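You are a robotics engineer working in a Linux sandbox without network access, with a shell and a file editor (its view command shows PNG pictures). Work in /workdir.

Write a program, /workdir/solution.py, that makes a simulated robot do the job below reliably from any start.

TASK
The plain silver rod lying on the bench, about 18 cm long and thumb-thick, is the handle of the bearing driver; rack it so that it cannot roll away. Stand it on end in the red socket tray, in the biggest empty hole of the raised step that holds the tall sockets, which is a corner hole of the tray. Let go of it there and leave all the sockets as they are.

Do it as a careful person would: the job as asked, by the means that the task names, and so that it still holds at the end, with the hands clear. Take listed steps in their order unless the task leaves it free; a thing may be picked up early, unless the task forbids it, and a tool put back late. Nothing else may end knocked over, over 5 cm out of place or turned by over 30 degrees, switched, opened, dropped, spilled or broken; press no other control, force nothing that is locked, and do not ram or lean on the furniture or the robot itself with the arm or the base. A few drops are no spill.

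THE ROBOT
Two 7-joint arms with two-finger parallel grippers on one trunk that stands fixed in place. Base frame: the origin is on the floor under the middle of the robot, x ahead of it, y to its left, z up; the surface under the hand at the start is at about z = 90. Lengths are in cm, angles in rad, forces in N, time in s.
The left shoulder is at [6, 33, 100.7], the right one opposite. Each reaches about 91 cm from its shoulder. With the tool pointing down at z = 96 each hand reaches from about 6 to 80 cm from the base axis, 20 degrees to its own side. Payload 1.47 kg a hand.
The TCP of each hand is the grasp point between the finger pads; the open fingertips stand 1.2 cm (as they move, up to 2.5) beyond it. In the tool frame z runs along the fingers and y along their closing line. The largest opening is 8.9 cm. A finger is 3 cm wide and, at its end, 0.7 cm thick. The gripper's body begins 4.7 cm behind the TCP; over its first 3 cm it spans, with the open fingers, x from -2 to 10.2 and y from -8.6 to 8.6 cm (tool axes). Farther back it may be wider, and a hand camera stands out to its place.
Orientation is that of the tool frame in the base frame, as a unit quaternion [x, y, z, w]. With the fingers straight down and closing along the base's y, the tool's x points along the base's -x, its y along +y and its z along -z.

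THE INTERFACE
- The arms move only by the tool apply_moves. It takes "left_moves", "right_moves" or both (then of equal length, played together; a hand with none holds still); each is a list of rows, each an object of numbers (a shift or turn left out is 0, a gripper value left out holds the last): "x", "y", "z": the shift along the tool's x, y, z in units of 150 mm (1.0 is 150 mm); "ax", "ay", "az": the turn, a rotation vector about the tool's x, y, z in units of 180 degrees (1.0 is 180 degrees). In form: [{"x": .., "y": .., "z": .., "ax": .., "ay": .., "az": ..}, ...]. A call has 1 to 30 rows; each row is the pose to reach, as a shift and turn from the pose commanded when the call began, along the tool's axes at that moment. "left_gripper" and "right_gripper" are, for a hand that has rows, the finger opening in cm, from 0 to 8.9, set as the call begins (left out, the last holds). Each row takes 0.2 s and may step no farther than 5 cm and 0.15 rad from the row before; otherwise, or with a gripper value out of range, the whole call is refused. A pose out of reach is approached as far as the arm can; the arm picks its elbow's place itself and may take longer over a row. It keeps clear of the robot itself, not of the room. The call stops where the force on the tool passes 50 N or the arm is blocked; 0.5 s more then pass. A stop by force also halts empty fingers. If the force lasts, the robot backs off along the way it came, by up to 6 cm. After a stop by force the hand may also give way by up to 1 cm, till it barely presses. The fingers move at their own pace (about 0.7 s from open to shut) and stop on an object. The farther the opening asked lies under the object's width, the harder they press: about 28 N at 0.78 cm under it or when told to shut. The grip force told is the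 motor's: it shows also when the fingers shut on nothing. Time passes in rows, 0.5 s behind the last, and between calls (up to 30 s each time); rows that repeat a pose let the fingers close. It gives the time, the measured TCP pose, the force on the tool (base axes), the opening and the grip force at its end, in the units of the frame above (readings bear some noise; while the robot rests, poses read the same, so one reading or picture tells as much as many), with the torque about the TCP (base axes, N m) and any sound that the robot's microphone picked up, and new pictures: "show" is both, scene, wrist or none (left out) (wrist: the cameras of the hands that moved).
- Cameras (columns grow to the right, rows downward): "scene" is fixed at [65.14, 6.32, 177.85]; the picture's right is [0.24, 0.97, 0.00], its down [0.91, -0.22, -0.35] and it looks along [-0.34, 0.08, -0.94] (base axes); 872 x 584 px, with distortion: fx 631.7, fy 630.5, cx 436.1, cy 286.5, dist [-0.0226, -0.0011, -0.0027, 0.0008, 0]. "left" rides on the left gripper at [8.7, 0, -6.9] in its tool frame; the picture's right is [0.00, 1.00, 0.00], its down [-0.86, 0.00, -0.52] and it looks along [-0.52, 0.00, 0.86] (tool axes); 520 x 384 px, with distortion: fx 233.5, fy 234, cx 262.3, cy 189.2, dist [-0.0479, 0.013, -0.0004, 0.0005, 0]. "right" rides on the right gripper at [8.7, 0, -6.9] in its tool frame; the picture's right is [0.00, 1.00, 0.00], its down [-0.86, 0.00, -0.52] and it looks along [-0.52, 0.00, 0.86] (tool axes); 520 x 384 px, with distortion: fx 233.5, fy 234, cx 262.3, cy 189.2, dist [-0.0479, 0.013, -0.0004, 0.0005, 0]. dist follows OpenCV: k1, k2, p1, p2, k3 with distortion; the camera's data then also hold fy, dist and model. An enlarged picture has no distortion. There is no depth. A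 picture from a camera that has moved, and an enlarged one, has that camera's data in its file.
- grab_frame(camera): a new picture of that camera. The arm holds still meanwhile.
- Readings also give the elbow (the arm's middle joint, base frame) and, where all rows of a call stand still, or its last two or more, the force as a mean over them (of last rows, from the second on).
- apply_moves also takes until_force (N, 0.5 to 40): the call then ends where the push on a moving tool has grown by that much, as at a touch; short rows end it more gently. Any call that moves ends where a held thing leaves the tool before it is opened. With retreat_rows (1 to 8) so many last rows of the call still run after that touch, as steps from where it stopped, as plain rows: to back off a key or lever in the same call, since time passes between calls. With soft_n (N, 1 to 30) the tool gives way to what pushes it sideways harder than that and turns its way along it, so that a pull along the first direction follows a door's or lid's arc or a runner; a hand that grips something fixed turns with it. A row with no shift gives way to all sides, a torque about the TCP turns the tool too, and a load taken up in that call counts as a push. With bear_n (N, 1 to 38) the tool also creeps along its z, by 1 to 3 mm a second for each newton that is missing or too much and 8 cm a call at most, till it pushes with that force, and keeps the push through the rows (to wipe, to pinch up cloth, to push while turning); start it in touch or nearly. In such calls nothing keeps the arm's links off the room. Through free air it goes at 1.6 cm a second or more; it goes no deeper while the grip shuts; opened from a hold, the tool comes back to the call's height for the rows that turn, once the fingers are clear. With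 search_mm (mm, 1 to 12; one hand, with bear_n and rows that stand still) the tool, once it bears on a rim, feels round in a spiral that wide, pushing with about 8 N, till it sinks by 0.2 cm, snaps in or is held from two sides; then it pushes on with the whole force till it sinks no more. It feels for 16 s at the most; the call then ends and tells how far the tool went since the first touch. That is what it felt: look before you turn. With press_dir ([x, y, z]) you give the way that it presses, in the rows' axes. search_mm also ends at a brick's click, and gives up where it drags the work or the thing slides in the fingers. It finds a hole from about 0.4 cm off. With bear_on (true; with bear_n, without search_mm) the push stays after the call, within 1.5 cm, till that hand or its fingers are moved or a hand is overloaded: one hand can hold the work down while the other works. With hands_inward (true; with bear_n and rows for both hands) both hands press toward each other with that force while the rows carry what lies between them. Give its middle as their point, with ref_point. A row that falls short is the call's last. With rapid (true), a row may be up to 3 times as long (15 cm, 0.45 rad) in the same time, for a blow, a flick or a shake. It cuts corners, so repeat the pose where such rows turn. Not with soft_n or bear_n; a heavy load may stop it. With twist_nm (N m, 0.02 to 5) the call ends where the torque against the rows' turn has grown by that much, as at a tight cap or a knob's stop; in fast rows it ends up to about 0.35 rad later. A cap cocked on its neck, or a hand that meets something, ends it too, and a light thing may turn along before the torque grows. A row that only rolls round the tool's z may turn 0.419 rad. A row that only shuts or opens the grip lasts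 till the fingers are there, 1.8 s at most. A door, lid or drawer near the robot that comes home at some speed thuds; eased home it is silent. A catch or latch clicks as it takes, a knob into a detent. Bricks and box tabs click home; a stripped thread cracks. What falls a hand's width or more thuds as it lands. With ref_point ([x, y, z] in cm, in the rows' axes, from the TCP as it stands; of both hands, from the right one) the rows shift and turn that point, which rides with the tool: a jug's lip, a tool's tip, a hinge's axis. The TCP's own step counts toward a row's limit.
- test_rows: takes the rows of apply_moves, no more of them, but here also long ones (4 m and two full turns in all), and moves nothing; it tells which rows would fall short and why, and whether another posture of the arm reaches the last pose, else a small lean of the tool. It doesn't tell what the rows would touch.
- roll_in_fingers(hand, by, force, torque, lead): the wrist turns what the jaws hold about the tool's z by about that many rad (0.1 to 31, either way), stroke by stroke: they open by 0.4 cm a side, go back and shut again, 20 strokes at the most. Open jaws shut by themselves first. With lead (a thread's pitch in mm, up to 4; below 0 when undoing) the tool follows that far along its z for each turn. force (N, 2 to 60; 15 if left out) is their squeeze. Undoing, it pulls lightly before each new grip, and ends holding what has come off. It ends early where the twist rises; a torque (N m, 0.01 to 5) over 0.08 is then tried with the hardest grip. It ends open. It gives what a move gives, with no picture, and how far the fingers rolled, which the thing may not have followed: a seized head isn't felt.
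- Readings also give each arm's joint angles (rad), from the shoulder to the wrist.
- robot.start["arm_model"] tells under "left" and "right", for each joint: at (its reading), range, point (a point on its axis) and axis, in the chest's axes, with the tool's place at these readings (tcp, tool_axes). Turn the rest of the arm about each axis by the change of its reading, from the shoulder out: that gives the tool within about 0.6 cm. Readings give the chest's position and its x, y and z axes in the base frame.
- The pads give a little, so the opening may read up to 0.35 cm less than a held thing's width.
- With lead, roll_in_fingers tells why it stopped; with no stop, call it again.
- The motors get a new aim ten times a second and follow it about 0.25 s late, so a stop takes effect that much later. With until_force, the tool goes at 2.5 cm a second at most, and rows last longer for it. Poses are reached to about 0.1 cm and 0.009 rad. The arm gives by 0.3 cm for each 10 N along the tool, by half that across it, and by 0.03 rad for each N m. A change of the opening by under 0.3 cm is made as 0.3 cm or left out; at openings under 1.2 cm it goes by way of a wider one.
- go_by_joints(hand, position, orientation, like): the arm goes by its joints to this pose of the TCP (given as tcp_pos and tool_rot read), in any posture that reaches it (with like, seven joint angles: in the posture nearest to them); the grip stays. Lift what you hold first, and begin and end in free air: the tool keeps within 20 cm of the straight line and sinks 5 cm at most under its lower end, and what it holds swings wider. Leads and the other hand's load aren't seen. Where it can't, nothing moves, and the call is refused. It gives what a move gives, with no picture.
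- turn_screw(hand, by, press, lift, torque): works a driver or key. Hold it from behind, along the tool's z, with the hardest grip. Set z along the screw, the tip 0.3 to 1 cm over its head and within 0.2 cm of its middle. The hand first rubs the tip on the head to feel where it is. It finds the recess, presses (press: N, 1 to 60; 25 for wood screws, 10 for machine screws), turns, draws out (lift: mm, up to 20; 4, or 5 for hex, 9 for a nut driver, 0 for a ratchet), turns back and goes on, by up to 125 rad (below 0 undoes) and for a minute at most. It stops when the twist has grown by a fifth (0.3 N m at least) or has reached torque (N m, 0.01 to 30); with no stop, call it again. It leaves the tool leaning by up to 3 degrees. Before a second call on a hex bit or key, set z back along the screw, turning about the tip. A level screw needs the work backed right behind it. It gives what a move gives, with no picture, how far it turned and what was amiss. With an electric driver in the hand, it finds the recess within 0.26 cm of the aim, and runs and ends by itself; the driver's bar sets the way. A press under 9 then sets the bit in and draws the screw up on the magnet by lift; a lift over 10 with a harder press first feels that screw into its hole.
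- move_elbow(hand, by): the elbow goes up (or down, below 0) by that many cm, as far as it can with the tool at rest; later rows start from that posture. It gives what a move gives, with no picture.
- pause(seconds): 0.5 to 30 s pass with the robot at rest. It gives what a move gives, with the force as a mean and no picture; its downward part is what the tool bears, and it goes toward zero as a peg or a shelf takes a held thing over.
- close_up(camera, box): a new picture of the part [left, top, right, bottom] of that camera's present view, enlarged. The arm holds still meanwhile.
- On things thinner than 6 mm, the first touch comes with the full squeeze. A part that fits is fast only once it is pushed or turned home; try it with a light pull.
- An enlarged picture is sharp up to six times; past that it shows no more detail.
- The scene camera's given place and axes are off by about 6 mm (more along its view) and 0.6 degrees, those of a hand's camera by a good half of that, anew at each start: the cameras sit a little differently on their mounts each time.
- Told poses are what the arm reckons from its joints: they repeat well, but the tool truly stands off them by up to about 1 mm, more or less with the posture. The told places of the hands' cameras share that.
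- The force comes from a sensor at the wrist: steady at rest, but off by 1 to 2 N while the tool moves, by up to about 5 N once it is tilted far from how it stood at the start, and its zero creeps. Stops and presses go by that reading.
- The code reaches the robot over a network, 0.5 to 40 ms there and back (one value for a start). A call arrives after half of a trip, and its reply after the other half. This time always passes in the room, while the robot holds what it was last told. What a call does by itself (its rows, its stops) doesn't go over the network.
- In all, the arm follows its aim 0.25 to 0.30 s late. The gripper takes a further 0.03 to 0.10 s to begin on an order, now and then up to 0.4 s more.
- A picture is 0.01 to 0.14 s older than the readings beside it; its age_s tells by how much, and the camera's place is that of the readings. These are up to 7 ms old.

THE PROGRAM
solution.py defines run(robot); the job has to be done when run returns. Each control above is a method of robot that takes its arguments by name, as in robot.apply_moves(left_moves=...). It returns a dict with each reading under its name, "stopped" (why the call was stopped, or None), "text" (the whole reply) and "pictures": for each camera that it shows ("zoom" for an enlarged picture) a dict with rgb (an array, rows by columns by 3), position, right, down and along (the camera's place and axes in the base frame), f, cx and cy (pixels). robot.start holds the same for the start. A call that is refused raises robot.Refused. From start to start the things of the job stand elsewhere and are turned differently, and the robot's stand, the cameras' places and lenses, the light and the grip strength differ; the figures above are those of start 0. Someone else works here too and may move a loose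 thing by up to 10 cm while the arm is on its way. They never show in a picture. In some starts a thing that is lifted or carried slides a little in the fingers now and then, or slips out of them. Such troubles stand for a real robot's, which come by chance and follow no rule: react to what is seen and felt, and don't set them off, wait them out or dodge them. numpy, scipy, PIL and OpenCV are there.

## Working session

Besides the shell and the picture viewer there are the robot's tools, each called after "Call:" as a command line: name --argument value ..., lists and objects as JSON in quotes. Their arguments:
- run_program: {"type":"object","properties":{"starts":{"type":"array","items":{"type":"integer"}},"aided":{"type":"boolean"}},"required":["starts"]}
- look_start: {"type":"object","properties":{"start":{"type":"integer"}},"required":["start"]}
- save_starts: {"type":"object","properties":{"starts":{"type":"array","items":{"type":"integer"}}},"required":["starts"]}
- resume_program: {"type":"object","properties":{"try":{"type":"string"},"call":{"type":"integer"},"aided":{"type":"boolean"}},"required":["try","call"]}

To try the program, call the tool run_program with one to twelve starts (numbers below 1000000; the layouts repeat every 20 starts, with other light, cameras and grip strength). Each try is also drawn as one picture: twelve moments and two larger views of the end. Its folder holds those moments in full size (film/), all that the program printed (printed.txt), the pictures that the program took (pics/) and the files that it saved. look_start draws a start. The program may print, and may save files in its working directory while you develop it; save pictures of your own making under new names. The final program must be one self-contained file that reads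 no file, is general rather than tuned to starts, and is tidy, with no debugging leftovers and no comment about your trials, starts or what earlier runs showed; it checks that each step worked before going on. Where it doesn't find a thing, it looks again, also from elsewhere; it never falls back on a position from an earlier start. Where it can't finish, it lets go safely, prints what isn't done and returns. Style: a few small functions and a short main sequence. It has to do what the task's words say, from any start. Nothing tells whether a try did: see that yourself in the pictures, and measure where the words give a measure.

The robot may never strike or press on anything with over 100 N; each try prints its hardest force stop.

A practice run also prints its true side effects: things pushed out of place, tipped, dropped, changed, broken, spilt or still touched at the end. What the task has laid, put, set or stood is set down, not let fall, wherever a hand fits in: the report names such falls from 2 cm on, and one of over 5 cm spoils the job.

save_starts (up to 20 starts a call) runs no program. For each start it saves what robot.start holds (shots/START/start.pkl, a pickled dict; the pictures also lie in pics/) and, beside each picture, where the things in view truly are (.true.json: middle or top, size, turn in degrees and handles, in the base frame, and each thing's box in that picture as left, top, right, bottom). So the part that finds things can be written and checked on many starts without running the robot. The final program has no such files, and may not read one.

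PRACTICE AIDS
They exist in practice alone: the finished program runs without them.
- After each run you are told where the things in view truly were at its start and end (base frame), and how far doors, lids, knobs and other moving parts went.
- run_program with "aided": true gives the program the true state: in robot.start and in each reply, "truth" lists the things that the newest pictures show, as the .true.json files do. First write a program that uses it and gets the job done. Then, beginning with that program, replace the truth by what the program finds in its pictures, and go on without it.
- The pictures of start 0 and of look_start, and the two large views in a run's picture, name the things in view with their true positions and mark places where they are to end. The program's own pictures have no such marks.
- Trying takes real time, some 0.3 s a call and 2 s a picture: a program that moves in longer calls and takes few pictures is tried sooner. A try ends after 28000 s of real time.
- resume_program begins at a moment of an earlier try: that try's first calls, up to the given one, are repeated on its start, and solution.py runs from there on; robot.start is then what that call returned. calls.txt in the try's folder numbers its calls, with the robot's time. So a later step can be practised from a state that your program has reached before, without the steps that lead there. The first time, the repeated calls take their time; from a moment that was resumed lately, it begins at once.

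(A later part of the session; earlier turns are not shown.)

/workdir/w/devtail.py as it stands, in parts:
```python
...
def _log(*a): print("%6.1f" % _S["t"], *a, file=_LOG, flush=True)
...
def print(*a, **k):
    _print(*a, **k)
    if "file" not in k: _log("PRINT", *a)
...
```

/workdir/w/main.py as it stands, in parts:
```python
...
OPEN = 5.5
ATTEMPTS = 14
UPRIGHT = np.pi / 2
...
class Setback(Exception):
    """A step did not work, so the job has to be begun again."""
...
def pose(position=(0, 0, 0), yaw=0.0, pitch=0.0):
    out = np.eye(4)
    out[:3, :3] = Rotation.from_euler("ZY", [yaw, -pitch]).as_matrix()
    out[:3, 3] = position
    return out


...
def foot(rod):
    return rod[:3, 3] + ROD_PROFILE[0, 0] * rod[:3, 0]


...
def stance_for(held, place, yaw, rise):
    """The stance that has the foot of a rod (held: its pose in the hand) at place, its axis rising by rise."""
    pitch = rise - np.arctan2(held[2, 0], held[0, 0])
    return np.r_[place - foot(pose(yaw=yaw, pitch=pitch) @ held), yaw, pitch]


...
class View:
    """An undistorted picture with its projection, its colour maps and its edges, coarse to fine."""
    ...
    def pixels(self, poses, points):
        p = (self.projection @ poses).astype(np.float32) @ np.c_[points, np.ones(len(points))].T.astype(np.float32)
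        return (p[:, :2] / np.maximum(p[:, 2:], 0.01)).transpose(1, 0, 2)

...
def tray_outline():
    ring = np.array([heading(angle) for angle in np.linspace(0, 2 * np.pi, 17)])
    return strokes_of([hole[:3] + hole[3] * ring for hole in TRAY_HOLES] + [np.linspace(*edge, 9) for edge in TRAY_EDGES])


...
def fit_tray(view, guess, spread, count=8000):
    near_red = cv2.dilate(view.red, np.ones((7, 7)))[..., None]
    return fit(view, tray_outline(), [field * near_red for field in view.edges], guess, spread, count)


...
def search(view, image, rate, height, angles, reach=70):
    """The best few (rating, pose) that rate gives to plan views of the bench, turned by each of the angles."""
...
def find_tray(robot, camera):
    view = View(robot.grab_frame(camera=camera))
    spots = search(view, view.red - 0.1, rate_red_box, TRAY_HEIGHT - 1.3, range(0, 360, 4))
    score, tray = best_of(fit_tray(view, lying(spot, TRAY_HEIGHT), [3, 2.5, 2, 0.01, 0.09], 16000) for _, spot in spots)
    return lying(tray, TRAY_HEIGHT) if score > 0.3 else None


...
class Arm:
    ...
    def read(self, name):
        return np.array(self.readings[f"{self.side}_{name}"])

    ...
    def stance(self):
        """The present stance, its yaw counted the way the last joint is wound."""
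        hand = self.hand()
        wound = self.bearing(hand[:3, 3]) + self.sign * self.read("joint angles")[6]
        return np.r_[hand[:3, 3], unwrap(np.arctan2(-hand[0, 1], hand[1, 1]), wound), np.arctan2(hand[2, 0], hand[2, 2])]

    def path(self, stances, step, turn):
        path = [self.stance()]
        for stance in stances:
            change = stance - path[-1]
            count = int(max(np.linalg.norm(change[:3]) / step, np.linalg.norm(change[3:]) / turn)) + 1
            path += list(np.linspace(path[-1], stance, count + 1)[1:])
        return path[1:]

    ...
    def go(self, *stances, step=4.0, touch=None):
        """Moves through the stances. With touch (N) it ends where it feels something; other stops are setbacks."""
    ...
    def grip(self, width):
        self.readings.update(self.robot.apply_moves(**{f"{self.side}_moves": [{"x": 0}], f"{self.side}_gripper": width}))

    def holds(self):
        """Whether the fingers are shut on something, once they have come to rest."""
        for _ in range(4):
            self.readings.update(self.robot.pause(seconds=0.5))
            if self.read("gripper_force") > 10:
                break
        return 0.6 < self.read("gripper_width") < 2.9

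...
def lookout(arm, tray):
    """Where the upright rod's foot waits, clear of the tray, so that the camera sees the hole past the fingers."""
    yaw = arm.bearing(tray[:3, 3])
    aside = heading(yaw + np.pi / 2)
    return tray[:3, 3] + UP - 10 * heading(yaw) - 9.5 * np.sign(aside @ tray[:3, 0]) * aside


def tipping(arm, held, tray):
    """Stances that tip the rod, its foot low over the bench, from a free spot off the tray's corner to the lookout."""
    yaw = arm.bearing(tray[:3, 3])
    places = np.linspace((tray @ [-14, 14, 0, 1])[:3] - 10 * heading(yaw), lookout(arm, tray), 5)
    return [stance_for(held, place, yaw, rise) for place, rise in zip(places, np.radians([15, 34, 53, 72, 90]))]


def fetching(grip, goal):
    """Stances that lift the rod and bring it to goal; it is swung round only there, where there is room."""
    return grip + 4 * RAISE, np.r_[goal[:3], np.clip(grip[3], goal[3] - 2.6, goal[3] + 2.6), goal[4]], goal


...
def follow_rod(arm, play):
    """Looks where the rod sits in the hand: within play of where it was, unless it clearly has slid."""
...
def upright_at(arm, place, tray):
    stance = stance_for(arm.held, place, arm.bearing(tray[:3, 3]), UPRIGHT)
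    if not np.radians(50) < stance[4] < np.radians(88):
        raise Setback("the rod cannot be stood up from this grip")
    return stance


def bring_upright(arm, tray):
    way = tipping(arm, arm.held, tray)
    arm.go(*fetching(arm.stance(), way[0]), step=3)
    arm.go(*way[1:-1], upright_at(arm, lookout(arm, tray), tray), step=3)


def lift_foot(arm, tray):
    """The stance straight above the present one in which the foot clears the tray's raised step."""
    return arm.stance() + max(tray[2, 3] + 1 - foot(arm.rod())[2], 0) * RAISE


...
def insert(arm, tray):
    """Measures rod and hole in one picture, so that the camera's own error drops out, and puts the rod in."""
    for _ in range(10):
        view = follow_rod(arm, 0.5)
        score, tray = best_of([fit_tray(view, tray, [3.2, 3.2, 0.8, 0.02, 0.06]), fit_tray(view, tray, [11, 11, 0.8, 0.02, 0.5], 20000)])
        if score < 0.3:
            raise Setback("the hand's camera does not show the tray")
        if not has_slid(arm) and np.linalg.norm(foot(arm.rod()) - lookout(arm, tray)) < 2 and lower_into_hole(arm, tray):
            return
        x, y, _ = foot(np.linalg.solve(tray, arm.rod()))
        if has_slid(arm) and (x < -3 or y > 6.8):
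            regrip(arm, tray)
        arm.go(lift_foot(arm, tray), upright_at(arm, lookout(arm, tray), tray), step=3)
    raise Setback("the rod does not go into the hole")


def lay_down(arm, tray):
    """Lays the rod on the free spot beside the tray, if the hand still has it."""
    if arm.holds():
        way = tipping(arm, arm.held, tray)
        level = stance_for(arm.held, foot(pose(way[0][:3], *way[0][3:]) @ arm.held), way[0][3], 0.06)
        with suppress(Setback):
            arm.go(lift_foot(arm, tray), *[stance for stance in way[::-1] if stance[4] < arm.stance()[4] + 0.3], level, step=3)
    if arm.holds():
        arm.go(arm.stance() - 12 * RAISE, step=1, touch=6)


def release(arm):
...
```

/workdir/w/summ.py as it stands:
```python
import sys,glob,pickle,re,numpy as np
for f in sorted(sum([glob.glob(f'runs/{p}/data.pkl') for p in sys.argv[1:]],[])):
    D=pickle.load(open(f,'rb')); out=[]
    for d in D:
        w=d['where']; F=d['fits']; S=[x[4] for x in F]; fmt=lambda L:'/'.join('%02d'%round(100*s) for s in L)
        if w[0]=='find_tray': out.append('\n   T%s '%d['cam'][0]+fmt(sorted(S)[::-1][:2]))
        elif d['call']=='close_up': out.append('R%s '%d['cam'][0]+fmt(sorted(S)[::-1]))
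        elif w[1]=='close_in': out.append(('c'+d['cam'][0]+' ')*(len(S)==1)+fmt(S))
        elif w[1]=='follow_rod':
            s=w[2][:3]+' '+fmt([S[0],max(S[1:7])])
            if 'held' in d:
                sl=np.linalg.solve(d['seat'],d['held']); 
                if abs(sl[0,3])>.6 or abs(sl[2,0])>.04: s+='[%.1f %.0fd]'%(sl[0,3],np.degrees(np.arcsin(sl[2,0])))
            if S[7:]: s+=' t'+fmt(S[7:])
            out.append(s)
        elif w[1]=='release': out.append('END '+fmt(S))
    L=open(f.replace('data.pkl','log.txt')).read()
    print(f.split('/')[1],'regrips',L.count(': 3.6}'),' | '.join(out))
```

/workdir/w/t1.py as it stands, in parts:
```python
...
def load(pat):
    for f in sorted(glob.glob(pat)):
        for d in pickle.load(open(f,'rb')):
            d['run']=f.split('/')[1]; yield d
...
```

```bash
cd /workdir && for s in 17 11 14; do echo == $s; grep -E "_gripper': 0\}|held thing|follow|PRINT Done" runs/013_start$s/log.txt | cut -c1-215 | sed 's/stopped in row/row/; s/the held thing left the tool; the comm/LEFT/'; done; echo; for s in 1 6 8 10 12 18; do grep -E "_gripper': 0\}" runs/013_start$s/log.txt | cut -c1-150;  grep -m1 follow runs/013_start$s/log.txt | cut -c1-150; done
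```

```text
== 17
  28.5 #16 left 1 {'left_gripper': 0} [45.13, 14.6, 92.92] F [0.2, 0.2, 0.2] w 2.4 27.6  [46.3, 16.0, 91.2] 
  29.7        follow 0.36 0.53 0.40 0.35 0.35 0.35 held [-0.52 -0.16 -1.43] 15.4 foot [51.61 22.33 91.67] rise 0.1
  31.8 #20 left 24 {} [52.25, 5.73, 97.41] F [0.3, 0.0, 0.3] w 0.0 22.0 row 7 (left hand): LEFTan [55.8, 5.4, 91.2] 
  33.9 PRINT Setback: row 7 (left hand): LEFTanded pose is now the measured one.
  53.5 #35 right 1 {'right_gripper': 0} [62.99, -1.68, 92.86] F [-0.4, -0.1, 0.3] w 2.35 28.0  [63.3, -1.2, 91.2] 
  54.7        follow 0.39 0.56 0.38 0.35 0.43 0.42 held [-0.58  0.24 -1.55] 14.9 foot [69.88  5.8  91.59] rise -0.5
  56.4 #39 right 24 {} [59.1, -0.11, 97.32] F [-0.5, 0.1, -0.2] w 0.0 19.7 row 5 (right hand): LEFTa [63.4, -1.4, 91.2] 
  58.4 PRINT Setback: row 5 (right hand): LEFTanded pose is now the measured one.
  75.6 #53 right 1 {'right_gripper': 0} [63.31, -1.94, 92.82] F [-1.1, -0.3, 1.5] w 2.31 27.9  [63.6, -1.5, 91.2] 
  76.8        follow 0.40 0.58 0.40 0.33 0.42 0.42 held [-0.52  0.25 -1.53] 14.5 foot [70.05  5.6  91.58] rise -0.6
  78.5 #57 right 24 {} [59.14, -0.26, 97.36] F [-0.5, 0.3, 0.1] w 0.0 18.4 row 5 (right hand): LEFTa [62.5, -0.5, 91.2] 
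  80.6 PRINT Setback: row 5 (right hand): LEFTanded pose is now the measured one.
  98.2 #71 right 1 {'right_gripper': 0} [62.39, -1.2, 92.92] F [-1.0, 0.3, 0.2] w 2.35 28.1  [62.8, -0.7, 91.2] 
  99.4        follow 0.42 0.62 0.39 0.41 0.42 0.40 held [-0.6   0.26 -1.58] 14.6 foot [69.37  6.22 91.63] rise -0.5
 101.1 #75 right 24 {} [58.81, 0.09, 97.26] F [-0.3, -0.1, 0.2] w 0.0 22.1 row 5 (right hand): LEFTa [61.6, 0.2, 91.2] 
 103.2 PRINT Setback: row 5 (right hand): LEFTanded pose is now the measured one.
 120.9 #89 right 1 {'right_gripper': 0} [61.41, -0.42, 92.91] F [-0.1, 0.8, 0.6] w 2.4 27.3  [61.8, 0.1, 91.2] 
 122.0        follow 0.44 0.60 0.37 0.37 0.42 0.40 held [-0.59  0.21 -1.58] 14.8 foot [68.18  7.19 91.59] rise -0.3
 124.5 #93 right 24 {} [55.35, 1.58, 97.77] F [-0.1, 0.6, 0.4] w 0.0 22.5 row 9 (right hand): LEFTa [55.6, 1.0, 91.2] 
 126.6 PRINT Setback: row 9 (right hand): LEFTanded pose is now the measured one.
 145.2 #107 left 1 {'left_gripper': 0} [54.88, -0.51, 92.91] F [-0.1, 0.2, -0.1] w 2.31 28.6  [55.4, 1.1, 91.2] 
 146.4        follow 0.41 0.64 0.45 0.37 0.36 0.34 held [-0.48 -0.18 -1.48] 14.7 foot [58.13  9.   91.62] rise -0.1
 155.1        follow 0.23 0.54 0.32 0.28 0.34 0.38 held [-0.49 -0.12 -1.46] 15.4 foot [60.48  5.85 94.78] rise 89.3
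 163.9        follow 0.39 0.52 0.38 0.47 0.50 0.51 held [-0.5  -0.16 -1.44] 14.8 foot [71.99 12.44 95.67] rise 89.6
 168.6        follow 0.37 0.61 0.41 0.38 0.42 0.43 held [-0.46 -0.15 -1.49] 15.3 foot [72.26 12.19 91.22] rise 89.6
 171.6 PRINT Done: the rod stands in the corner hole of the red tray.
== 11
  52.4 #35 right 1 {'right_gripper': 0} [46.1, -24.65, 92.93] F [0.0, -0.9, 0.1] w 2.31 21.0  [45.3, -23.8, 91.2] 
  53.6        follow 0.43 0.71 0.49 0.47 0.47 0.47 held [-0.35  0.36 -2.24] 15.6 foot [ 38.95 -17.46  90.85] rise 0.1
  57.5 #39 right 24 {} [49.38, 3.47, 98.35] F [0.0, -0.3, -0.1] w 0.0 17.2 row 17 (right hand): LEFT [49.1, 3.7, 91.2] 
  59.6 PRINT Setback: row 17 (right hand): LEFTanded pose is now the measured one.
  76.2 #54 left 1 {'left_gripper': 0} [50.09, 3.33, 92.95] F [0.1, 0.6, 0.2] w 2.31 20.9  [49.3, 3.9, 91.2] 
  77.4        follow 0.41 0.61 0.42 0.38 0.41 0.43 held [-0.56  0.37 -2.03] 14.8 foot [41.32  8.67 91.13] rise 0.1
  79.5 #58 left 7 {} [49.26, 4.19, 98.23] F [0.4, 0.9, -0.2] w 0.0 16.0 row 7 (left hand): LEFTan [48.7, 2.3, 91.2] 
  81.5 PRINT Setback: row 7 (left hand): LEFTanded pose is now the measured one.
  97.9 #73 left 1 {'left_gripper': 0} [49.25, 1.47, 92.85] F [0.2, -0.8, 1.6] w 2.39 20.8  [48.5, 2.0, 91.2] 
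  99.1        follow 0.36 0.60 0.41 0.38 0.42 0.44 held [-0.49  0.35 -1.86] 15.0 foot [40.7   7.01 91.22] rise -0.2
 101.5 #77 left 7 {} [49.1, 4.09, 97.99] F [0.4, 0.4, -0.1] w 0.0 16.4 row 7 (left hand): LEFTan [48.7, 4.3, 91.2] 
 103.5 PRINT Setback: row 7 (left hand): LEFTanded pose is now the measured one.
 120.5 #92 left 1 {'left_gripper': 0} [49.64, 4.32, 92.89] F [-0.3, 0.4, 0.4] w 2.31 21.0  [48.8, 4.7, 91.2] 
 121.7        follow 0.34 0.57 0.40 0.32 0.37 0.38 held [-0.48  0.39 -1.91] 14.7 foot [40.3   8.33 91.21] rise -0.3
 128.2        follow 0.27 0.45 0.33 0.32 0.34 0.41 held [-0.29  0.34 -1.84] 15.3 foot [54.9   7.45 95.04] rise 89.2
 136.7        follow 0.39 0.57 0.42 0.40 0.49 0.55 held [-0.33  0.38 -1.8 ] 15.2 foot [67.7  12.69 94.87] rise 89.4
 141.3        follow 0.36 0.56 0.40 0.34 0.35 0.36 held [-0.28  0.39 -1.85] 15.5 foot [67.9  12.72 90.43] rise 89.6
 144.2 PRINT Done: the rod stands in the corner hole of the red tray.
== 14
  29.5 #16 right 1 {'right_gripper': 0} [42.36, -16.73, 92.92] F [-0.1, 0.1, 0.0] w 2.4 27.9  [42.5, -17.3, 91.2] 
  30.7        follow 0.41 0.53 0.42 0.37 0.36 0.39 held [-0.65 -0.14 -1.37] 15.4 foot [ 45.95 -26.26  91.71] rise 0.4
  33.0 #20 right 18 {} [45.5, -3.92, 97.52] F [0.1, 0.1, 0.0] w 0.0 22.4 row 7 (right hand): LEFTa [44.1, -9.5, 91.2] 
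  35.0 PRINT Setback: row 7 (right hand): LEFTanded pose is now the measured one.
  77.1 #51 right 1 {'right_gripper': 0} [52.66, -2.89, 92.89] F [-0.4, -0.2, 0.6] w 2.35 28.2  [52.2, -3.3, 91.2] 
  78.3        follow 0.38 0.62 0.38 0.36 0.37 0.39 held [-0.62 -0.02 -1.35] 15.3 foot [43.96 -8.12 91.66] rise 0.5
  82.4 #56 right 12 {} [55.05, -4.84, 103.75] F [-0.5, -0.4, -0.4] w 0.0 22.6 row 8 (right hand): LEFTa [57.2, -1.7, 91.2] 
  84.5 PRINT Setback: row 8 (right hand): LEFTanded pose is now the measured one.
 102.8 #70 right 1 {'right_gripper': 0} [57.61, -1.25, 92.91] F [-1.1, 0.2, 2.7] w 2.35 27.6  [57.1, -1.7, 91.2] 
 104.0        follow 0.42 0.62 0.38 0.36 0.38 0.35 held [-0.71 -0.06 -1.38] 15.5 foot [49.16 -7.06 91.71] rise 0.3
 105.8 #74 right 7 {} [48.75, -2.42, 97.32] F [0.4, 0.0, 0.0] w 0.0 22.8 row 6 (right hand): LEFTa [54.5, -1.9, 91.2] 
 107.9 PRINT Setback: row 6 (right hand): LEFTanded pose is now the measured one.
 124.4 #88 right 1 {'right_gripper': 0} [54.95, -1.56, 92.97] F [-0.1, 0.0, 0.2] w 2.35 27.9  [54.5, -2.0, 91.2] 
 125.6        follow 0.41 0.63 0.43 0.33 0.38 0.36 held [-0.65 -0.04 -1.38] 15.2 foot [46.78 -7.61 91.72] rise 0.5
 132.2        follow 0.38 0.55 0.33 0.34 0.33 0.40 held [-0.61 -0.04 -1.63] 15.3 foot [61.03 -6.   94.82] rise 89.9
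 140.6        follow 0.34 0.53 0.40 0.47 0.54 0.53 held [-0.62 -0.04 -1.61] 15.2 foot [62.39  7.06 94.36] rise 89.7
 145.1        follow 0.37 0.64 0.42 0.42 0.46 0.39 held [-0.61 -0.06 -1.64] 14.8 foot [62.46  6.99 89.95] rise 89.5
 148.5 PRINT Done: the rod stands in the corner hole of the red tray.

  28.7 #18 left 1 {'left_gripper': 0} [52.33, 4.88, 92.9] F [-0.6, 0.0, 0.3] w 2.37 20.8  [52.7, 3.5, 91.2] 
  29.8        follow 0.32 0.59 0.31 0.32 0.33 0.31 held [-0.59  0.22 -1.43] 15.2 foot [54.86 -4.94 91.63] rise 0.3
  27.9 #16 right 1 {'right_gripper': 0} [56.08, -13.91, 92.9] F [0.3, 0.1, -0.2] w 2.35 28.7  [55.9, -14.3, 91.2] 
  29.0        follow 0.35 0.56 0.45 0.40 0.42 0.42 held [-0.45  0.21 -1.77] 15.0 foot [ 51.85 -23.08  91.3 ] rise 0.0
  58.1 #39 right 1 {'right_gripper': 0} [39.76, -2.31, 92.96] F [0.3, -0.4, 0.2] w 2.4 28.5  [39.0, -2.8, 91.2] 
  59.2        follow 0.31 0.61 0.42 0.31 0.36 0.36 held [-0.5  -0.11 -1.78] 15.3 foot [31.38 -8.04 91.3 ] rise 0.4
  27.0 #16 right 1 {'right_gripper': 0} [47.47, -22.91, 92.87] F [0.0, -0.1, 0.0] w 2.4 27.7  [46.5, -22.8, 91.2] 
  28.2        follow 0.31 0.54 0.31 0.25 0.29 0.32 held [-0.65 -0.02 -1.31] 15.0 foot [ 37.36 -22.02  91.75] rise 0.2
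  29.1 #18 left 1 {'left_gripper': 0} [41.66, 8.37, 92.89] F [0.1, 0.3, 0.0] w 2.4 27.9  [41.8, 7.3, 91.2] 
  30.2        follow 0.37 0.57 0.32 0.32 0.33 0.36 held [-0.56  0.11 -1.74] 14.9 foot [43.14 -1.72 91.34] rise 0.1
  51.1 #35 right 1 {'right_gripper': 0} [48.17, -14.52, 92.88] F [0.4, 0.1, 0.0] w 2.32 28.0  [47.6, -15.1, 91.2] 
  52.2        follow 0.42 0.64 0.48 0.36 0.36 0.38 held [-0.43 -0.52 -2.  ] 15.2 foot [ 41.17 -21.86  91.01] rise 0.3
```

View /workdir/runs/013_start17/film.png

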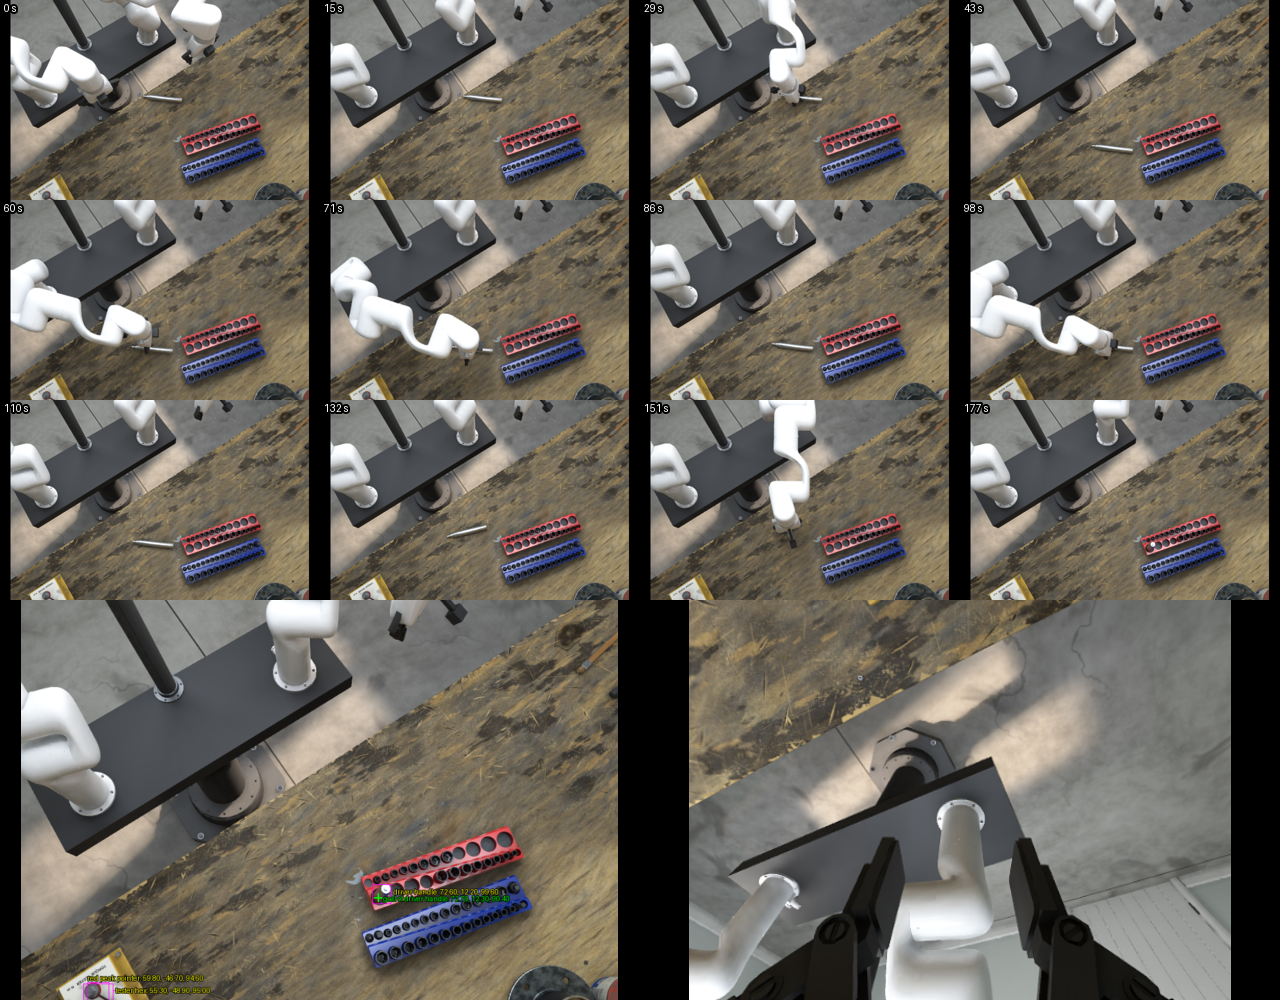

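```bash
cd /workdir && cat > w/drops.py <<'E'
import sys,glob,re,numpy as np
for f in sorted(sum([glob.glob(f'runs/{p}/log.txt') for p in sys.argv[1:]],[])):
    L=open(f).read().split('\n')
    for i,l in enumerate(L):
        if 'held thing' in l and '#' in l:
            tcp=re.search(r'\} (\[[^\]]*\])',l).group(1); row=re.search(r'row (\d+)',l).group(1); n=re.search(r'(left|right) (\d+)',l).group(2)
            nxt=[x for x in L[i:] if "grab_frame {'camera': 'scene'}" in x]
            m=re.search(r"\((\[.*\]), (.*), (.*)\)",nxt[0]) if nxt else None
            if m:
                p=np.array(eval(m.group(1))); t=np.array(eval(tcp))
                print(f.split('/')[1],'row',row,'of',n,'tcp',tcp,'rest',m.group(1),'yaw',m.group(2),'dist %.1f'%np.linalg.norm((p-t)[:2]))
E
python w/drops.py '010_*' '012_*' '013_*'; python w/summ.py '013_*' | cut -c1-200
```

```text
010_start19 row 6 of 12 tcp [58.1, -0.37, 102.84] rest [59.2, -2.0, 91.2] yaw -20.0 dist 2.0
012_start13 row 9 of 12 tcp [57.27, -10.18, 104.39] rest [60.8, -6.3, 91.2] yaw 29.0 dist 5.2
012_start15 row 4 of 12 tcp [52.42, -10.61, 101.72] rest [51.7, -10.6, 91.2] yaw 29.0 dist 0.7
012_start15 row 5 of 6 tcp [49.94, -9.86, 97.92] rest [53.9, -14.9, 91.2] yaw 28.0 dist 6.4
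012_start15 row 4 of 6 tcp [51.18, -11.65, 97.88] rest [54.4, -15.9, 91.2] yaw 28.0 dist 5.3
012_start16 row 18 of 24 tcp [45.72, -3.79, 98.98] rest [46.5, -4.6, 91.2] yaw -90.0 dist 1.1
012_start2 row 5 of 18 tcp [48.77, -11.64, 97.87] rest [53.0, -16.2, 91.2] yaw 114.0 dist 6.2
012_start9 row 7 of 12 tcp [56.63, -10.38, 104.04] rest [58.8, -8.7, 91.2] yaw 28.0 dist 2.7
012_start9 row 7 of 7 tcp [49.08, -8.68, 98.23] rest [50.0, -8.5, 91.2] yaw 28.0 dist 0.9
013_start11 row 17 of 24 tcp [49.38, 3.47, 98.35] rest [49.1, 3.7, 91.2] yaw -30.0 dist 0.4
013_start11 row 7 of 7 tcp [49.26, 4.19, 98.23] rest [48.3, 1.6, 91.2] yaw -31.0 dist 2.8
013_start11 row 7 of 7 tcp [49.1, 4.09, 97.99] rest [48.7, 4.3, 91.2] yaw -21.0 dist 0.5
013_start14 row 7 of 18 tcp [45.5, -3.92, 97.52] rest [44.1, -9.5, 91.2] yaw 110.0 dist 5.8
013_start14 row 8 of 12 tcp [55.05, -4.84, 103.75] rest [57.2, -1.7, 91.2] yaw 34.0 dist 3.8
013_start14 row 6 of 7 tcp [48.75, -2.42, 97.32] rest [54.5, -1.9, 91.2] yaw 36.0 dist 5.8
013_start17 row 7 of 24 tcp [52.25, 5.73, 97.41] rest [63.2, -1.1, 91.2] yaw -131.0 dist 12.9
013_start17 row 5 of 24 tcp [59.1, -0.11, 97.32] rest [63.4, -1.4, 91.2] yaw -130.0 dist 4.5
013_start17 row 5 of 24 tcp [59.14, -0.26, 97.36] rest [62.5, -0.5, 91.2] yaw -131.0 dist 3.4
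013_start17 row 5 of 24 tcp [58.81, 0.09, 97.26] rest [61.6, 0.2, 91.2] yaw -130.0 dist 2.8
013_start17 row 9 of 24 tcp [55.35, 1.58, 97.77] rest [55.6, 1.0, 91.2] yaw -110.0 dist 0.6
013_start1 regrips 0 
   Ts 79/53 | Rs 52/42 | Rs 22/21 | Rs 26/21 | cl 55 | 64/49 | fol 59/59 | fol 51/51 t49/49 | fol 63/56 t20 | fol 61/62 | END 62
013_start10 regrips 0 
   Ts 35/22 | Rs 56/37 | cr 58 | 68/53 | fol 54/54 | fol 59/59 t74/74 | fol 56/56 t56 | fol 60/60 | END 55
013_start11 regrips 0 
   Ts 37/21 | Rs 66/41 | Rs 22/20 | cr 53 | 16/15 | cr 25 | 17/21 | 
   Ts 37/21 | Rs 61/51 | Rs 22/15 | cr 64 | 70/42 | fol 71/71 | 
   Ts 36/21 | Rs 45/36 | Rs 20/18 | cl 48 | 64/43 | fol 61/61 | 
   Ts 37/21 | Rs 46/36 | Rs 22/19 | cl 51 | 62/41 | fol 60/60 | 
   Ts 36/21 | Rs 50/37 | Rs 21/16 | cl 51 | 63/44 | fol 57/57 | fol 45/45 t44/44 | fol 60/57 t21 | fol 55/56 | END 53
013_start12 regrips 0 
   Ts 86/58 | Rs 57/42 | Rs 44/38 | Rs 17/14 | cl 51 | 61/41 | fol 57/57 | fol 56/56 t52/52 | fol 68/68 t27 | fol 64/64 | END 66
013_start14 regrips 0 
   Ts 85/43 | Rs 46/38 | cr 50 | 59/43 | fol 53/53 | 
   Ts 85/43 | Rs 64/34 | cr 47 | 10/22 | cr 21 | 17/21 | 
   Ts 85/43 | Rs 49/46 | cr 38 | 64/40 | fol 62/62 | 
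   Ts 85/43 | Rs 50/43 | cr 55 | 64/40 | fol 62/62 | 
   Ts 85/43 | Rs 50/44 | cr 58 | 65/43 | fol 63/63 | fol 55/55 t79/79 | fol 60/54 t58 | fol 64/64 | END 55
013_start17 regrips 0 
   Ts 81/50 | Rs 52/43 | cl 56 | 61/41 | fol 53/53 | 
   Ts 81/50 | Rs 53/44 | cr 55 | 62/45 | fol 56/56 | 
   Ts 81/50 | Rs 51/42 | cr 56 | 60/45 | fol 58/58 | 
   Ts 81/50 | Rs 53/46 | cr 54 | 65/48 | fol 62/62 | 
   Ts 81/50 | Rs 52/42 | cr 57 | 65/48 | fol 60/60 | 
   Ts 81/50 | Rs 53/44 | cl 52 | 65/46 | fol 64/64 | fol 53/54 t51/51 | fol 64/52 t27 | fol 61/61 | END 60
013_start18 regrips 0 
   Ts 47/36 | Rs 70/39 | Rs 37/33 | cr 64 | 19/18 | cr 21 | 18/19 | 
   Ts 47/36 | Rs 62/36 | Rs 36/33 | cr 58 | 72/44 | fol 64/64 | fol 63/63 t79/79 | fol 53/54 t80/80 | fol 64/57 t57 | fol 66/67 | END 59
013_start6 regrips 0 
   Ts 52/36 | Rs 59/39 | cr 48 | 57/45 | fol 56/56 | fol 67/67 t75/75 | fol 60/51 t60 | fol 63/63 | END 57
013_start8 regrips 0 
   Ts 57/45 | Rs 64/37 | Rs 28/24 | Rs 25/24 | cl 63 | 06/12 | cl 17 | 08/10 | 
   Ts 56/46 | Rs 62/35 | Rs 23/22 | Rs 28/20 | cr 63 | 66/40 | fol 61/61 | fol 60/60 t79/79 | fol 59/58 t61 | fol 59/59 | END 59
```

```bash
cd /workdir && python - <<'E'
s=open('w/main.py').read()
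s=s.replace("ATTEMPTS = 14","ATTEMPTS = 20")
s=s.replace("arm.go(*fetching(arm.stance(), way[0]), step=3)","arm.go(*fetching(arm.stance(), way[0]), step=2)")
s=s.replace("arm.go(*way[1:-1], upright_at(arm, lookout(arm, tray), tray), step=3)","arm.go(*way[1:-1], upright_at(arm, lookout(arm, tray), tray), step=2)")
s=s.replace("arm.go(lift_foot(arm, tray), upright_at(arm, lookout(arm, tray), tray), step=3)","arm.go(lift_foot(arm, tray), upright_at(arm, lookout(arm, tray), tray), step=2)")
old=s[s.index('    if arm.holds():\n        way = tipping'):s.index('    if arm.holds():\n        arm.go(arm.stance() - 12')]
new='''    with suppress(Setback):
        follow_rod(arm, 0.5)
        way = tipping(arm, arm.held, tray)
        level = stance_for(arm.held, foot(pose(way[0][:3], *way[0][3:]) @ arm.held), way[0][3], 0.06)
        arm.go(lift_foot(arm, tray), *[stance for stance in way[::-1] if stance[4] < arm.stance()[4] + 0.3], level, step=2)
'''
s=s.replace(old,new)
open('w/main.py','w').write(s)
E
cat > w/offby.py <<'E'
import sys,glob,pickle,numpy as np
sys.path.insert(0,'w'); import main as m
for f in sorted(sum([glob.glob(f'runs/{p}/data.pkl') for p in sys.argv[1:]],[])):
    for d in pickle.load(open(f,'rb')):
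        if d['where'][1]=='follow_rod' and d['where'][2]=='insert':
            v=m.View(d); sc,P=max([(x[4],x[5]) for x in d['fits'][7:]],key=lambda x:x[0])
            alt=[m.fit_tray(v,P@m.pose([dx,dy,0]),[1.3,1.3,.8,.02,.06],3000)[0] for dx,dy in((3.7,0),(-3.7,0),(0,3.5),(0,-3.5),(7.4,0))]
            print(f.split('/')[1],d['cam'],'%.2f'%sc,np.round(alt,2),'err',np.round(P[:2,3]-np.array(d['hole']['top'] if d['hole'] and 'top' in d['hole'] else (d['hole'] or {}).get('centre',[np.nan]*3))[:2],2))
E
python w/offby.py '012_*' '013_*'
```

```text
(no output)
```

```bash
cd /workdir && python - <<'E'
import pickle
D=pickle.load(open('runs/013_start1/data.pkl','rb'))
for d in D: print(d['where'], len(d['fits']), d['hole'])
E
```

```text
['find_tray', 'locate', 'rack_rod'] 3 {'name': 'red tray back row 1 hole', 'top': [72.7, 2.3, 90.4], 'size': [3.7, 3.7], 'yaw': -105.0}
['find_rod', 'locate', 'rack_rod'] 0 {'name': 'red tray back row 1 hole', 'top': [72.7, 2.3, 90.4], 'size': [3.7, 3.7], 'yaw': -105.0}
['find_rod', 'locate', 'rack_rod'] 2 {'name': 'red tray back row 1 hole', 'top': [72.7, 2.3, 90.4], 'size': [3.7, 3.7], 'yaw': -105.0}
['find_rod', 'locate', 'rack_rod'] 2 {'name': 'red tray back row 1 hole', 'top': [72.7, 2.3, 90.4], 'size': [3.7, 3.7], 'yaw': -105.0}
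['find_rod', 'locate', 'rack_rod'] 2 {'name': 'red tray back row 1 hole', 'top': [72.7, 2.3, 90.4], 'size': [3.7, 3.7], 'yaw': -105.0}
['look', 'close_in', 'pick'] 1 {'name': 'red tray back row 1 hole', 'top': [72.7, 2.3, 90.4], 'size': [3.7, 3.7], 'yaw': -105.0}
['look', 'close_in', 'pick'] 2 {'name': 'red tray back row 1 hole', 'top': [72.7, 2.3, 90.4], 'size': [3.7, 3.7], 'yaw': -105.0}
['look', 'pick', 'rack_rod'] 1 {'name': 'red tray back row 1 hole', 'top': [72.7, 2.3, 90.4], 'size': [3.7, 3.7], 'yaw': -105.0}
['look', 'follow_rod', 'follow_rod'] 7 {'name': 'red tray back row 1 hole', 'top': [72.7, 2.3, 90.4], 'size': [3.7, 3.7], 'yaw': -105.0}
['look', 'follow_rod', 'follow_rod'] 9 {'name': 'red tray back row 1 hole', 'top': [72.7, 2.3, 90.4], 'size': [3.7, 3.7], 'yaw': -105.0}
['look', 'follow_rod', 'follow_rod'] 8 {'name': 'red tray back row 1 hole', 'top': [72.7, 2.3, 90.4], 'size': [3.7, 3.7], 'yaw': -105.0}
['look', 'follow_rod', 'follow_rod'] 7 {'name': 'red tray back row 1 hole', 'top': [72.7, 2.3, 90.4], 'size': [3.7, 3.7], 'yaw': -105.0}
['look', 'release', 'rack_rod'] 1 {'name': 'red tray back row 1 hole', 'top': [72.7, 2.3, 90.4], 'size': [3.7, 3.7], 'yaw': -105.0}
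```

```bash
cd /workdir && sed -i "s/if d\['where'\]\[1\]=='follow_rod' and d\['where'\]\[2\]=='insert':/if len(d['fits'])==9:/" w/offby.py && python w/offby.py '012_*' '013_*'
```

```text
012_start0 left 0.51 [0.35 0.27 0.14 0.11 0.2 ] err [-0.46  0.07]
012_start13 right 0.80 [0.51 0.45 0.19 0.21 0.32] err [-0.22  0.16]
012_start15 right 0.76 [0.48 0.46 0.2  0.2  0.21] err [0.37 0.37]
012_start15 right 0.78 [0.51 0.44 0.17 0.2  0.34] err [0.52 0.6 ]
012_start16 right 0.72 [0.47 0.42 0.12 0.19 0.2 ] err [0.62 0.73]
012_start2 right 0.78 [0.5  0.43 0.19 0.21 0.31] err [0.41 0.23]
012_start3 left 0.41 [0.33 0.25 0.12 0.12 0.18] err [-0.16  0.62]
012_start7 left 0.51 [0.36 0.28 0.14 0.11 0.19] err [0.01 0.04]
012_start9 right 0.78 [0.51 0.43 0.2  0.22 0.32] err [0.2  0.52]
013_start1 left 0.49 [0.34 0.27 0.14 0.09 0.21] err [-0.39  0.39]
013_start10 right 0.74 [0.49 0.42 0.07 0.17 0.33] err [-0.39 -0.38]
013_start11 left 0.44 [0.32 0.26 0.13 0.11 0.19] err [-0.04  0.45]
013_start12 left 0.52 [0.36 0.24 0.14 0.09 0.21] err [-0.42  0.16]
013_start14 right 0.79 [0.52 0.45 0.09 0.2  0.35] err [-0.28 -0.27]
013_start17 left 0.51 [0.34 0.25 0.14 0.1  0.21] err [-0.58  0.06]
013_start18 right 0.79 [0.52 0.44 0.18 0.21 0.34] err [ 0.52 -0.34]
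013_start18 right 0.80 [0.52 0.43 0.2  0.21 0.34] err [ 0.59 -0.25]
013_start6 right 0.75 [0.5  0.42 0.1  0.19 0.33] err [-0.2   0.02]
013_start8 right 0.79 [0.52 0.44 0.08 0.18 0.33] err [-0.09 -0.3 ]
```

```bash
cd /workdir && cat > w/ov.py <<'E'
import sys,glob,pickle,numpy as np,cv2
sys.path.insert(0,'w'); import main as m
ims=[]
for f in sys.argv[2:]:
    for d in pickle.load(open(f'runs/{f}/data.pkl','rb')):
        if len(d['fits'])==9:
            v=m.View(d); sc,P=max([(x[4],x[5]) for x in d['fits'][7:]],key=lambda x:x[0])
            im=cv2.resize(v.rgb.astype(np.uint8),None,fx=1.5,fy=1.5)
            st=m.tray_outline(); a=v.pixels(P[None],st[:,0])[:,0].T*1.5
            for p in a: cv2.circle(im,tuple(np.round(p).astype(int).tolist()),1,(0,255,0),-1)
            ims.append(im); break
cv2.imwrite(sys.argv[1],np.hstack(ims)[...,::-1])
E
python w/ov.py w/ov.png 012_start3 013_start11
```

```text
(no output)
```

View /workdir/w/ov.png

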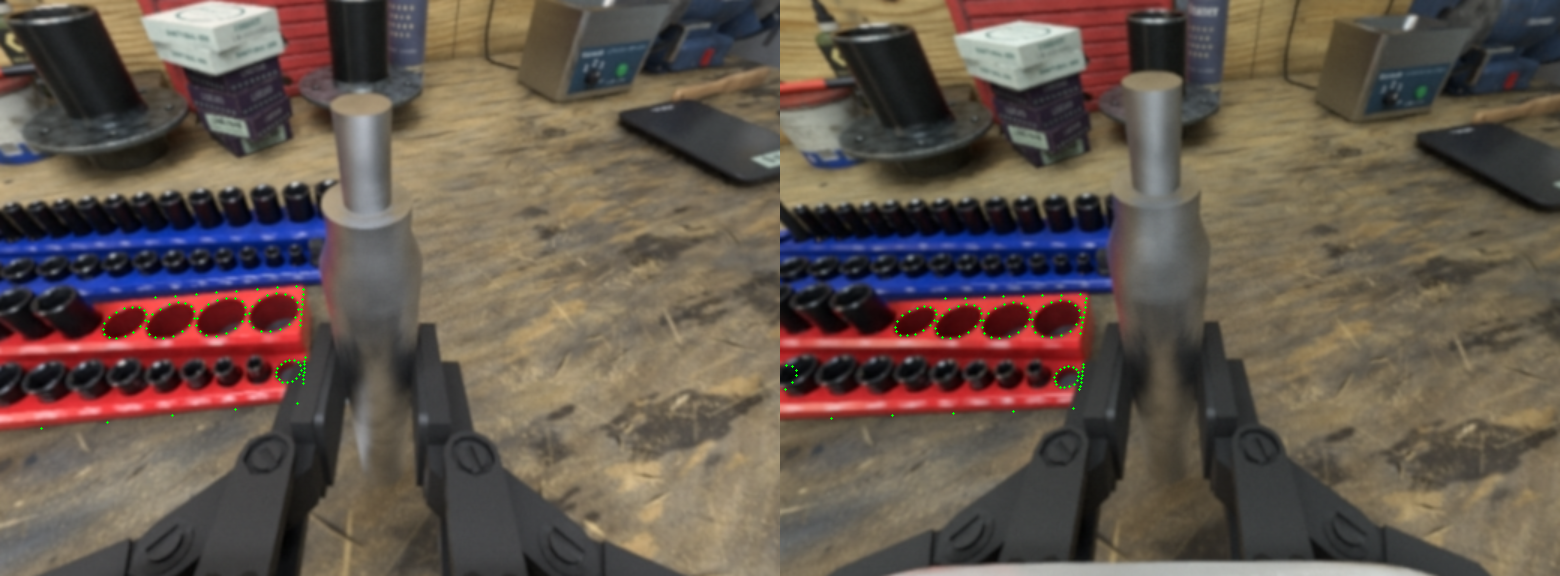

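```bash
cd /workdir && sed -i 's/return lying(tray, TRAY_HEIGHT) if score > 0.3 else None/return lying(tray, TRAY_HEIGHT) if score > 0.25 else None/; s/        if score < 0.3:/        if score < 0.25:/' w/main.py && cat > w/faults.py <<'E'


# ======== fault injection (development only)
def _drop(arm):
    _log("FAULT slide"); arm.grip(2.75); arm.grip(0)
def _take(name):
    if FAULTS and FAULTS[0] == name:
        FAULTS.pop(0); _log("FAULT", name); return True
_insert = insert
def insert(arm, tray):
    if _take("giveup"): raise Setback("forced")
    if _take("slide_giveup"): _drop(arm); raise Setback("forced")
    if _take("slide_lookout"): _drop(arm)
    _insert(arm, tray)
_lower = lower_into_hole
def lower_into_hole(arm, tray):
    if _take("slide_over_tray"):
        arm.go(upright_at(arm, (tray @ [-0.3, 4.3, 1, 1])[:3], tray), step=0.95, touch=4); _drop(arm)
    elif _take("slide_near_tray"):
        arm.go(upright_at(arm, (tray @ [-5, 4, 1, 1])[:3], tray), step=0.95, touch=4); _drop(arm)
    elif _take("slide_on_step"):
        arm.go(upright_at(arm, (tray @ [-1.4, -1.5, 1, 1])[:3], tray), step=0.95, touch=4); _drop(arm)
    elif _take("miss"):
        tray = tray @ pose([-0.9, 1.2, 0])
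    return _lower(arm, tray)
_bring = bring_upright
def bring_upright(arm, tray):
    for name, k in (("slide_53", 2), ("slide_72", 3)):
        if _take(name):
            way = tipping(arm, arm.held, tray)
            arm.go(*fetching(arm.stance(), way[0]), step=2); arm.go(*way[1:k + 1], step=2); _drop(arm)
            arm.go(*way[k + 1:-1], upright_at(arm, lookout(arm, tray), tray), step=2)
            return
    _bring(arm, tray)
_find_tray = find_tray
def find_tray(robot, camera):
    if camera == "scene" and _take("blind_tray"): return None
    return _find_tray(robot, camera)
E
mk(){ (cat w/main.py w/devtail.py; echo "FAULTS = $1"; cat w/faults.py) > solution.py; }; mk '["blind_tray","giveup","slide_giveup","slide_lookout","miss","slide_over_tray","slide_near_tray"]'; python -m py_compile solution.py
```

```text
(no output)
```

Call:
run_program --starts '[1,6]' --aided true

```text
start 1: the program ran to its end; ended at 180 s after 118 calls; force stops 0; side effects: none; picture: runs/014_start1/film.png
truly, at the start (base frame, cm): driver handle middle [53.0, 3.6, 91.2], turned 105.0 degrees; red tray back row 1 hole top [72.7, 2.3, 90.4], turned -105.0 degrees; short socket middle [70.4, 8.4, 91.7], turned -107.0 degrees; short socket middle [69.9, 6.4, 91.7], turned -131.0 degrees; short socket middle [71.0, 10.5, 91.7], turned -139.0 degrees; short socket middle [69.3, 4.4, 91.7], turned -111.0 degrees; short socket middle [71.8, 12.6, 91.8], turned -35.0 degrees; short socket middle [72.5, 15.0, 91.8], turned -109.0 degrees; short socket middle [73.3, 17.6, 91.8], turned -105.0 degrees
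truly, at the end (base frame, cm): driver handle middle [72.1, 2.2, 99.6], turned -17.0 degrees; red tray back row 1 hole top [72.7, 2.3, 90.4], turned -105.0 degrees
truly, parts that move: tester hex turns from 0 (shut) to 60 (open) degrees: 0 at the start, 0 to 0 on the way, 0 at the end; red peak pointer turns from 0 (shut) to 62 (open) degrees: 0 at the start, 0 to 0 on the way, 0 at the end
Setback: the rod is no longer where it was seen.
Setback: forced.
Setback: forced.
Done: the rod stands in the corner hole of the red tray.

start 6: the program ran to its end; ended at 272 s after 184 calls; force stops 0; side effects: none; picture: runs/014_start6/film.png
truly, at the start (base frame, cm): driver handle middle [56.1, -14.4, 91.2], turned 67.0 degrees; red tray back row 1 hole top [72.7, 2.3, 90.4], turned -105.0 degrees; short socket middle [69.3, 4.4, 91.7], turned -111.0 degrees; short socket middle [69.9, 6.4, 91.7], turned -131.0 degrees; short socket middle [70.4, 8.4, 91.7], turned -107.0 degrees; short socket middle [71.0, 10.5, 91.7], turned -139.0 degrees; short socket middle [71.8, 12.6, 91.8], turned -35.0 degrees; short socket middle [72.5, 15.0, 91.8], turned -109.0 degrees
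truly, at the end (base frame, cm): driver handle middle [72.8, 2.3, 99.6], turned -17.0 degrees; red tray back row 1 hole top [72.7, 2.3, 90.4], turned -105.0 degrees; tester hex middle [55.2, -58.9, 95.0], turned to 0.0 degrees (shut 0.0, open 60.0); red peak pointer middle [59.8, -56.7, 94.6], turned to 0.0 degrees (shut 0.0, open 62.0)
truly, parts that move: tester hex turns from 0 (shut) to 60 (open) degrees: 0 at the start, 0 to 0 on the way, 0 at the end; red peak pointer turns from 0 (shut) to 62 (open) degrees: 0 at the start, 0 to 0 on the way, 0 at the end
Setback: forced.
Setback: forced.
Setback: the rod is not in the hand.
Setback: the rod cannot be stood up from this grip.
Done: the rod stands in the corner hole of the red tray.
```

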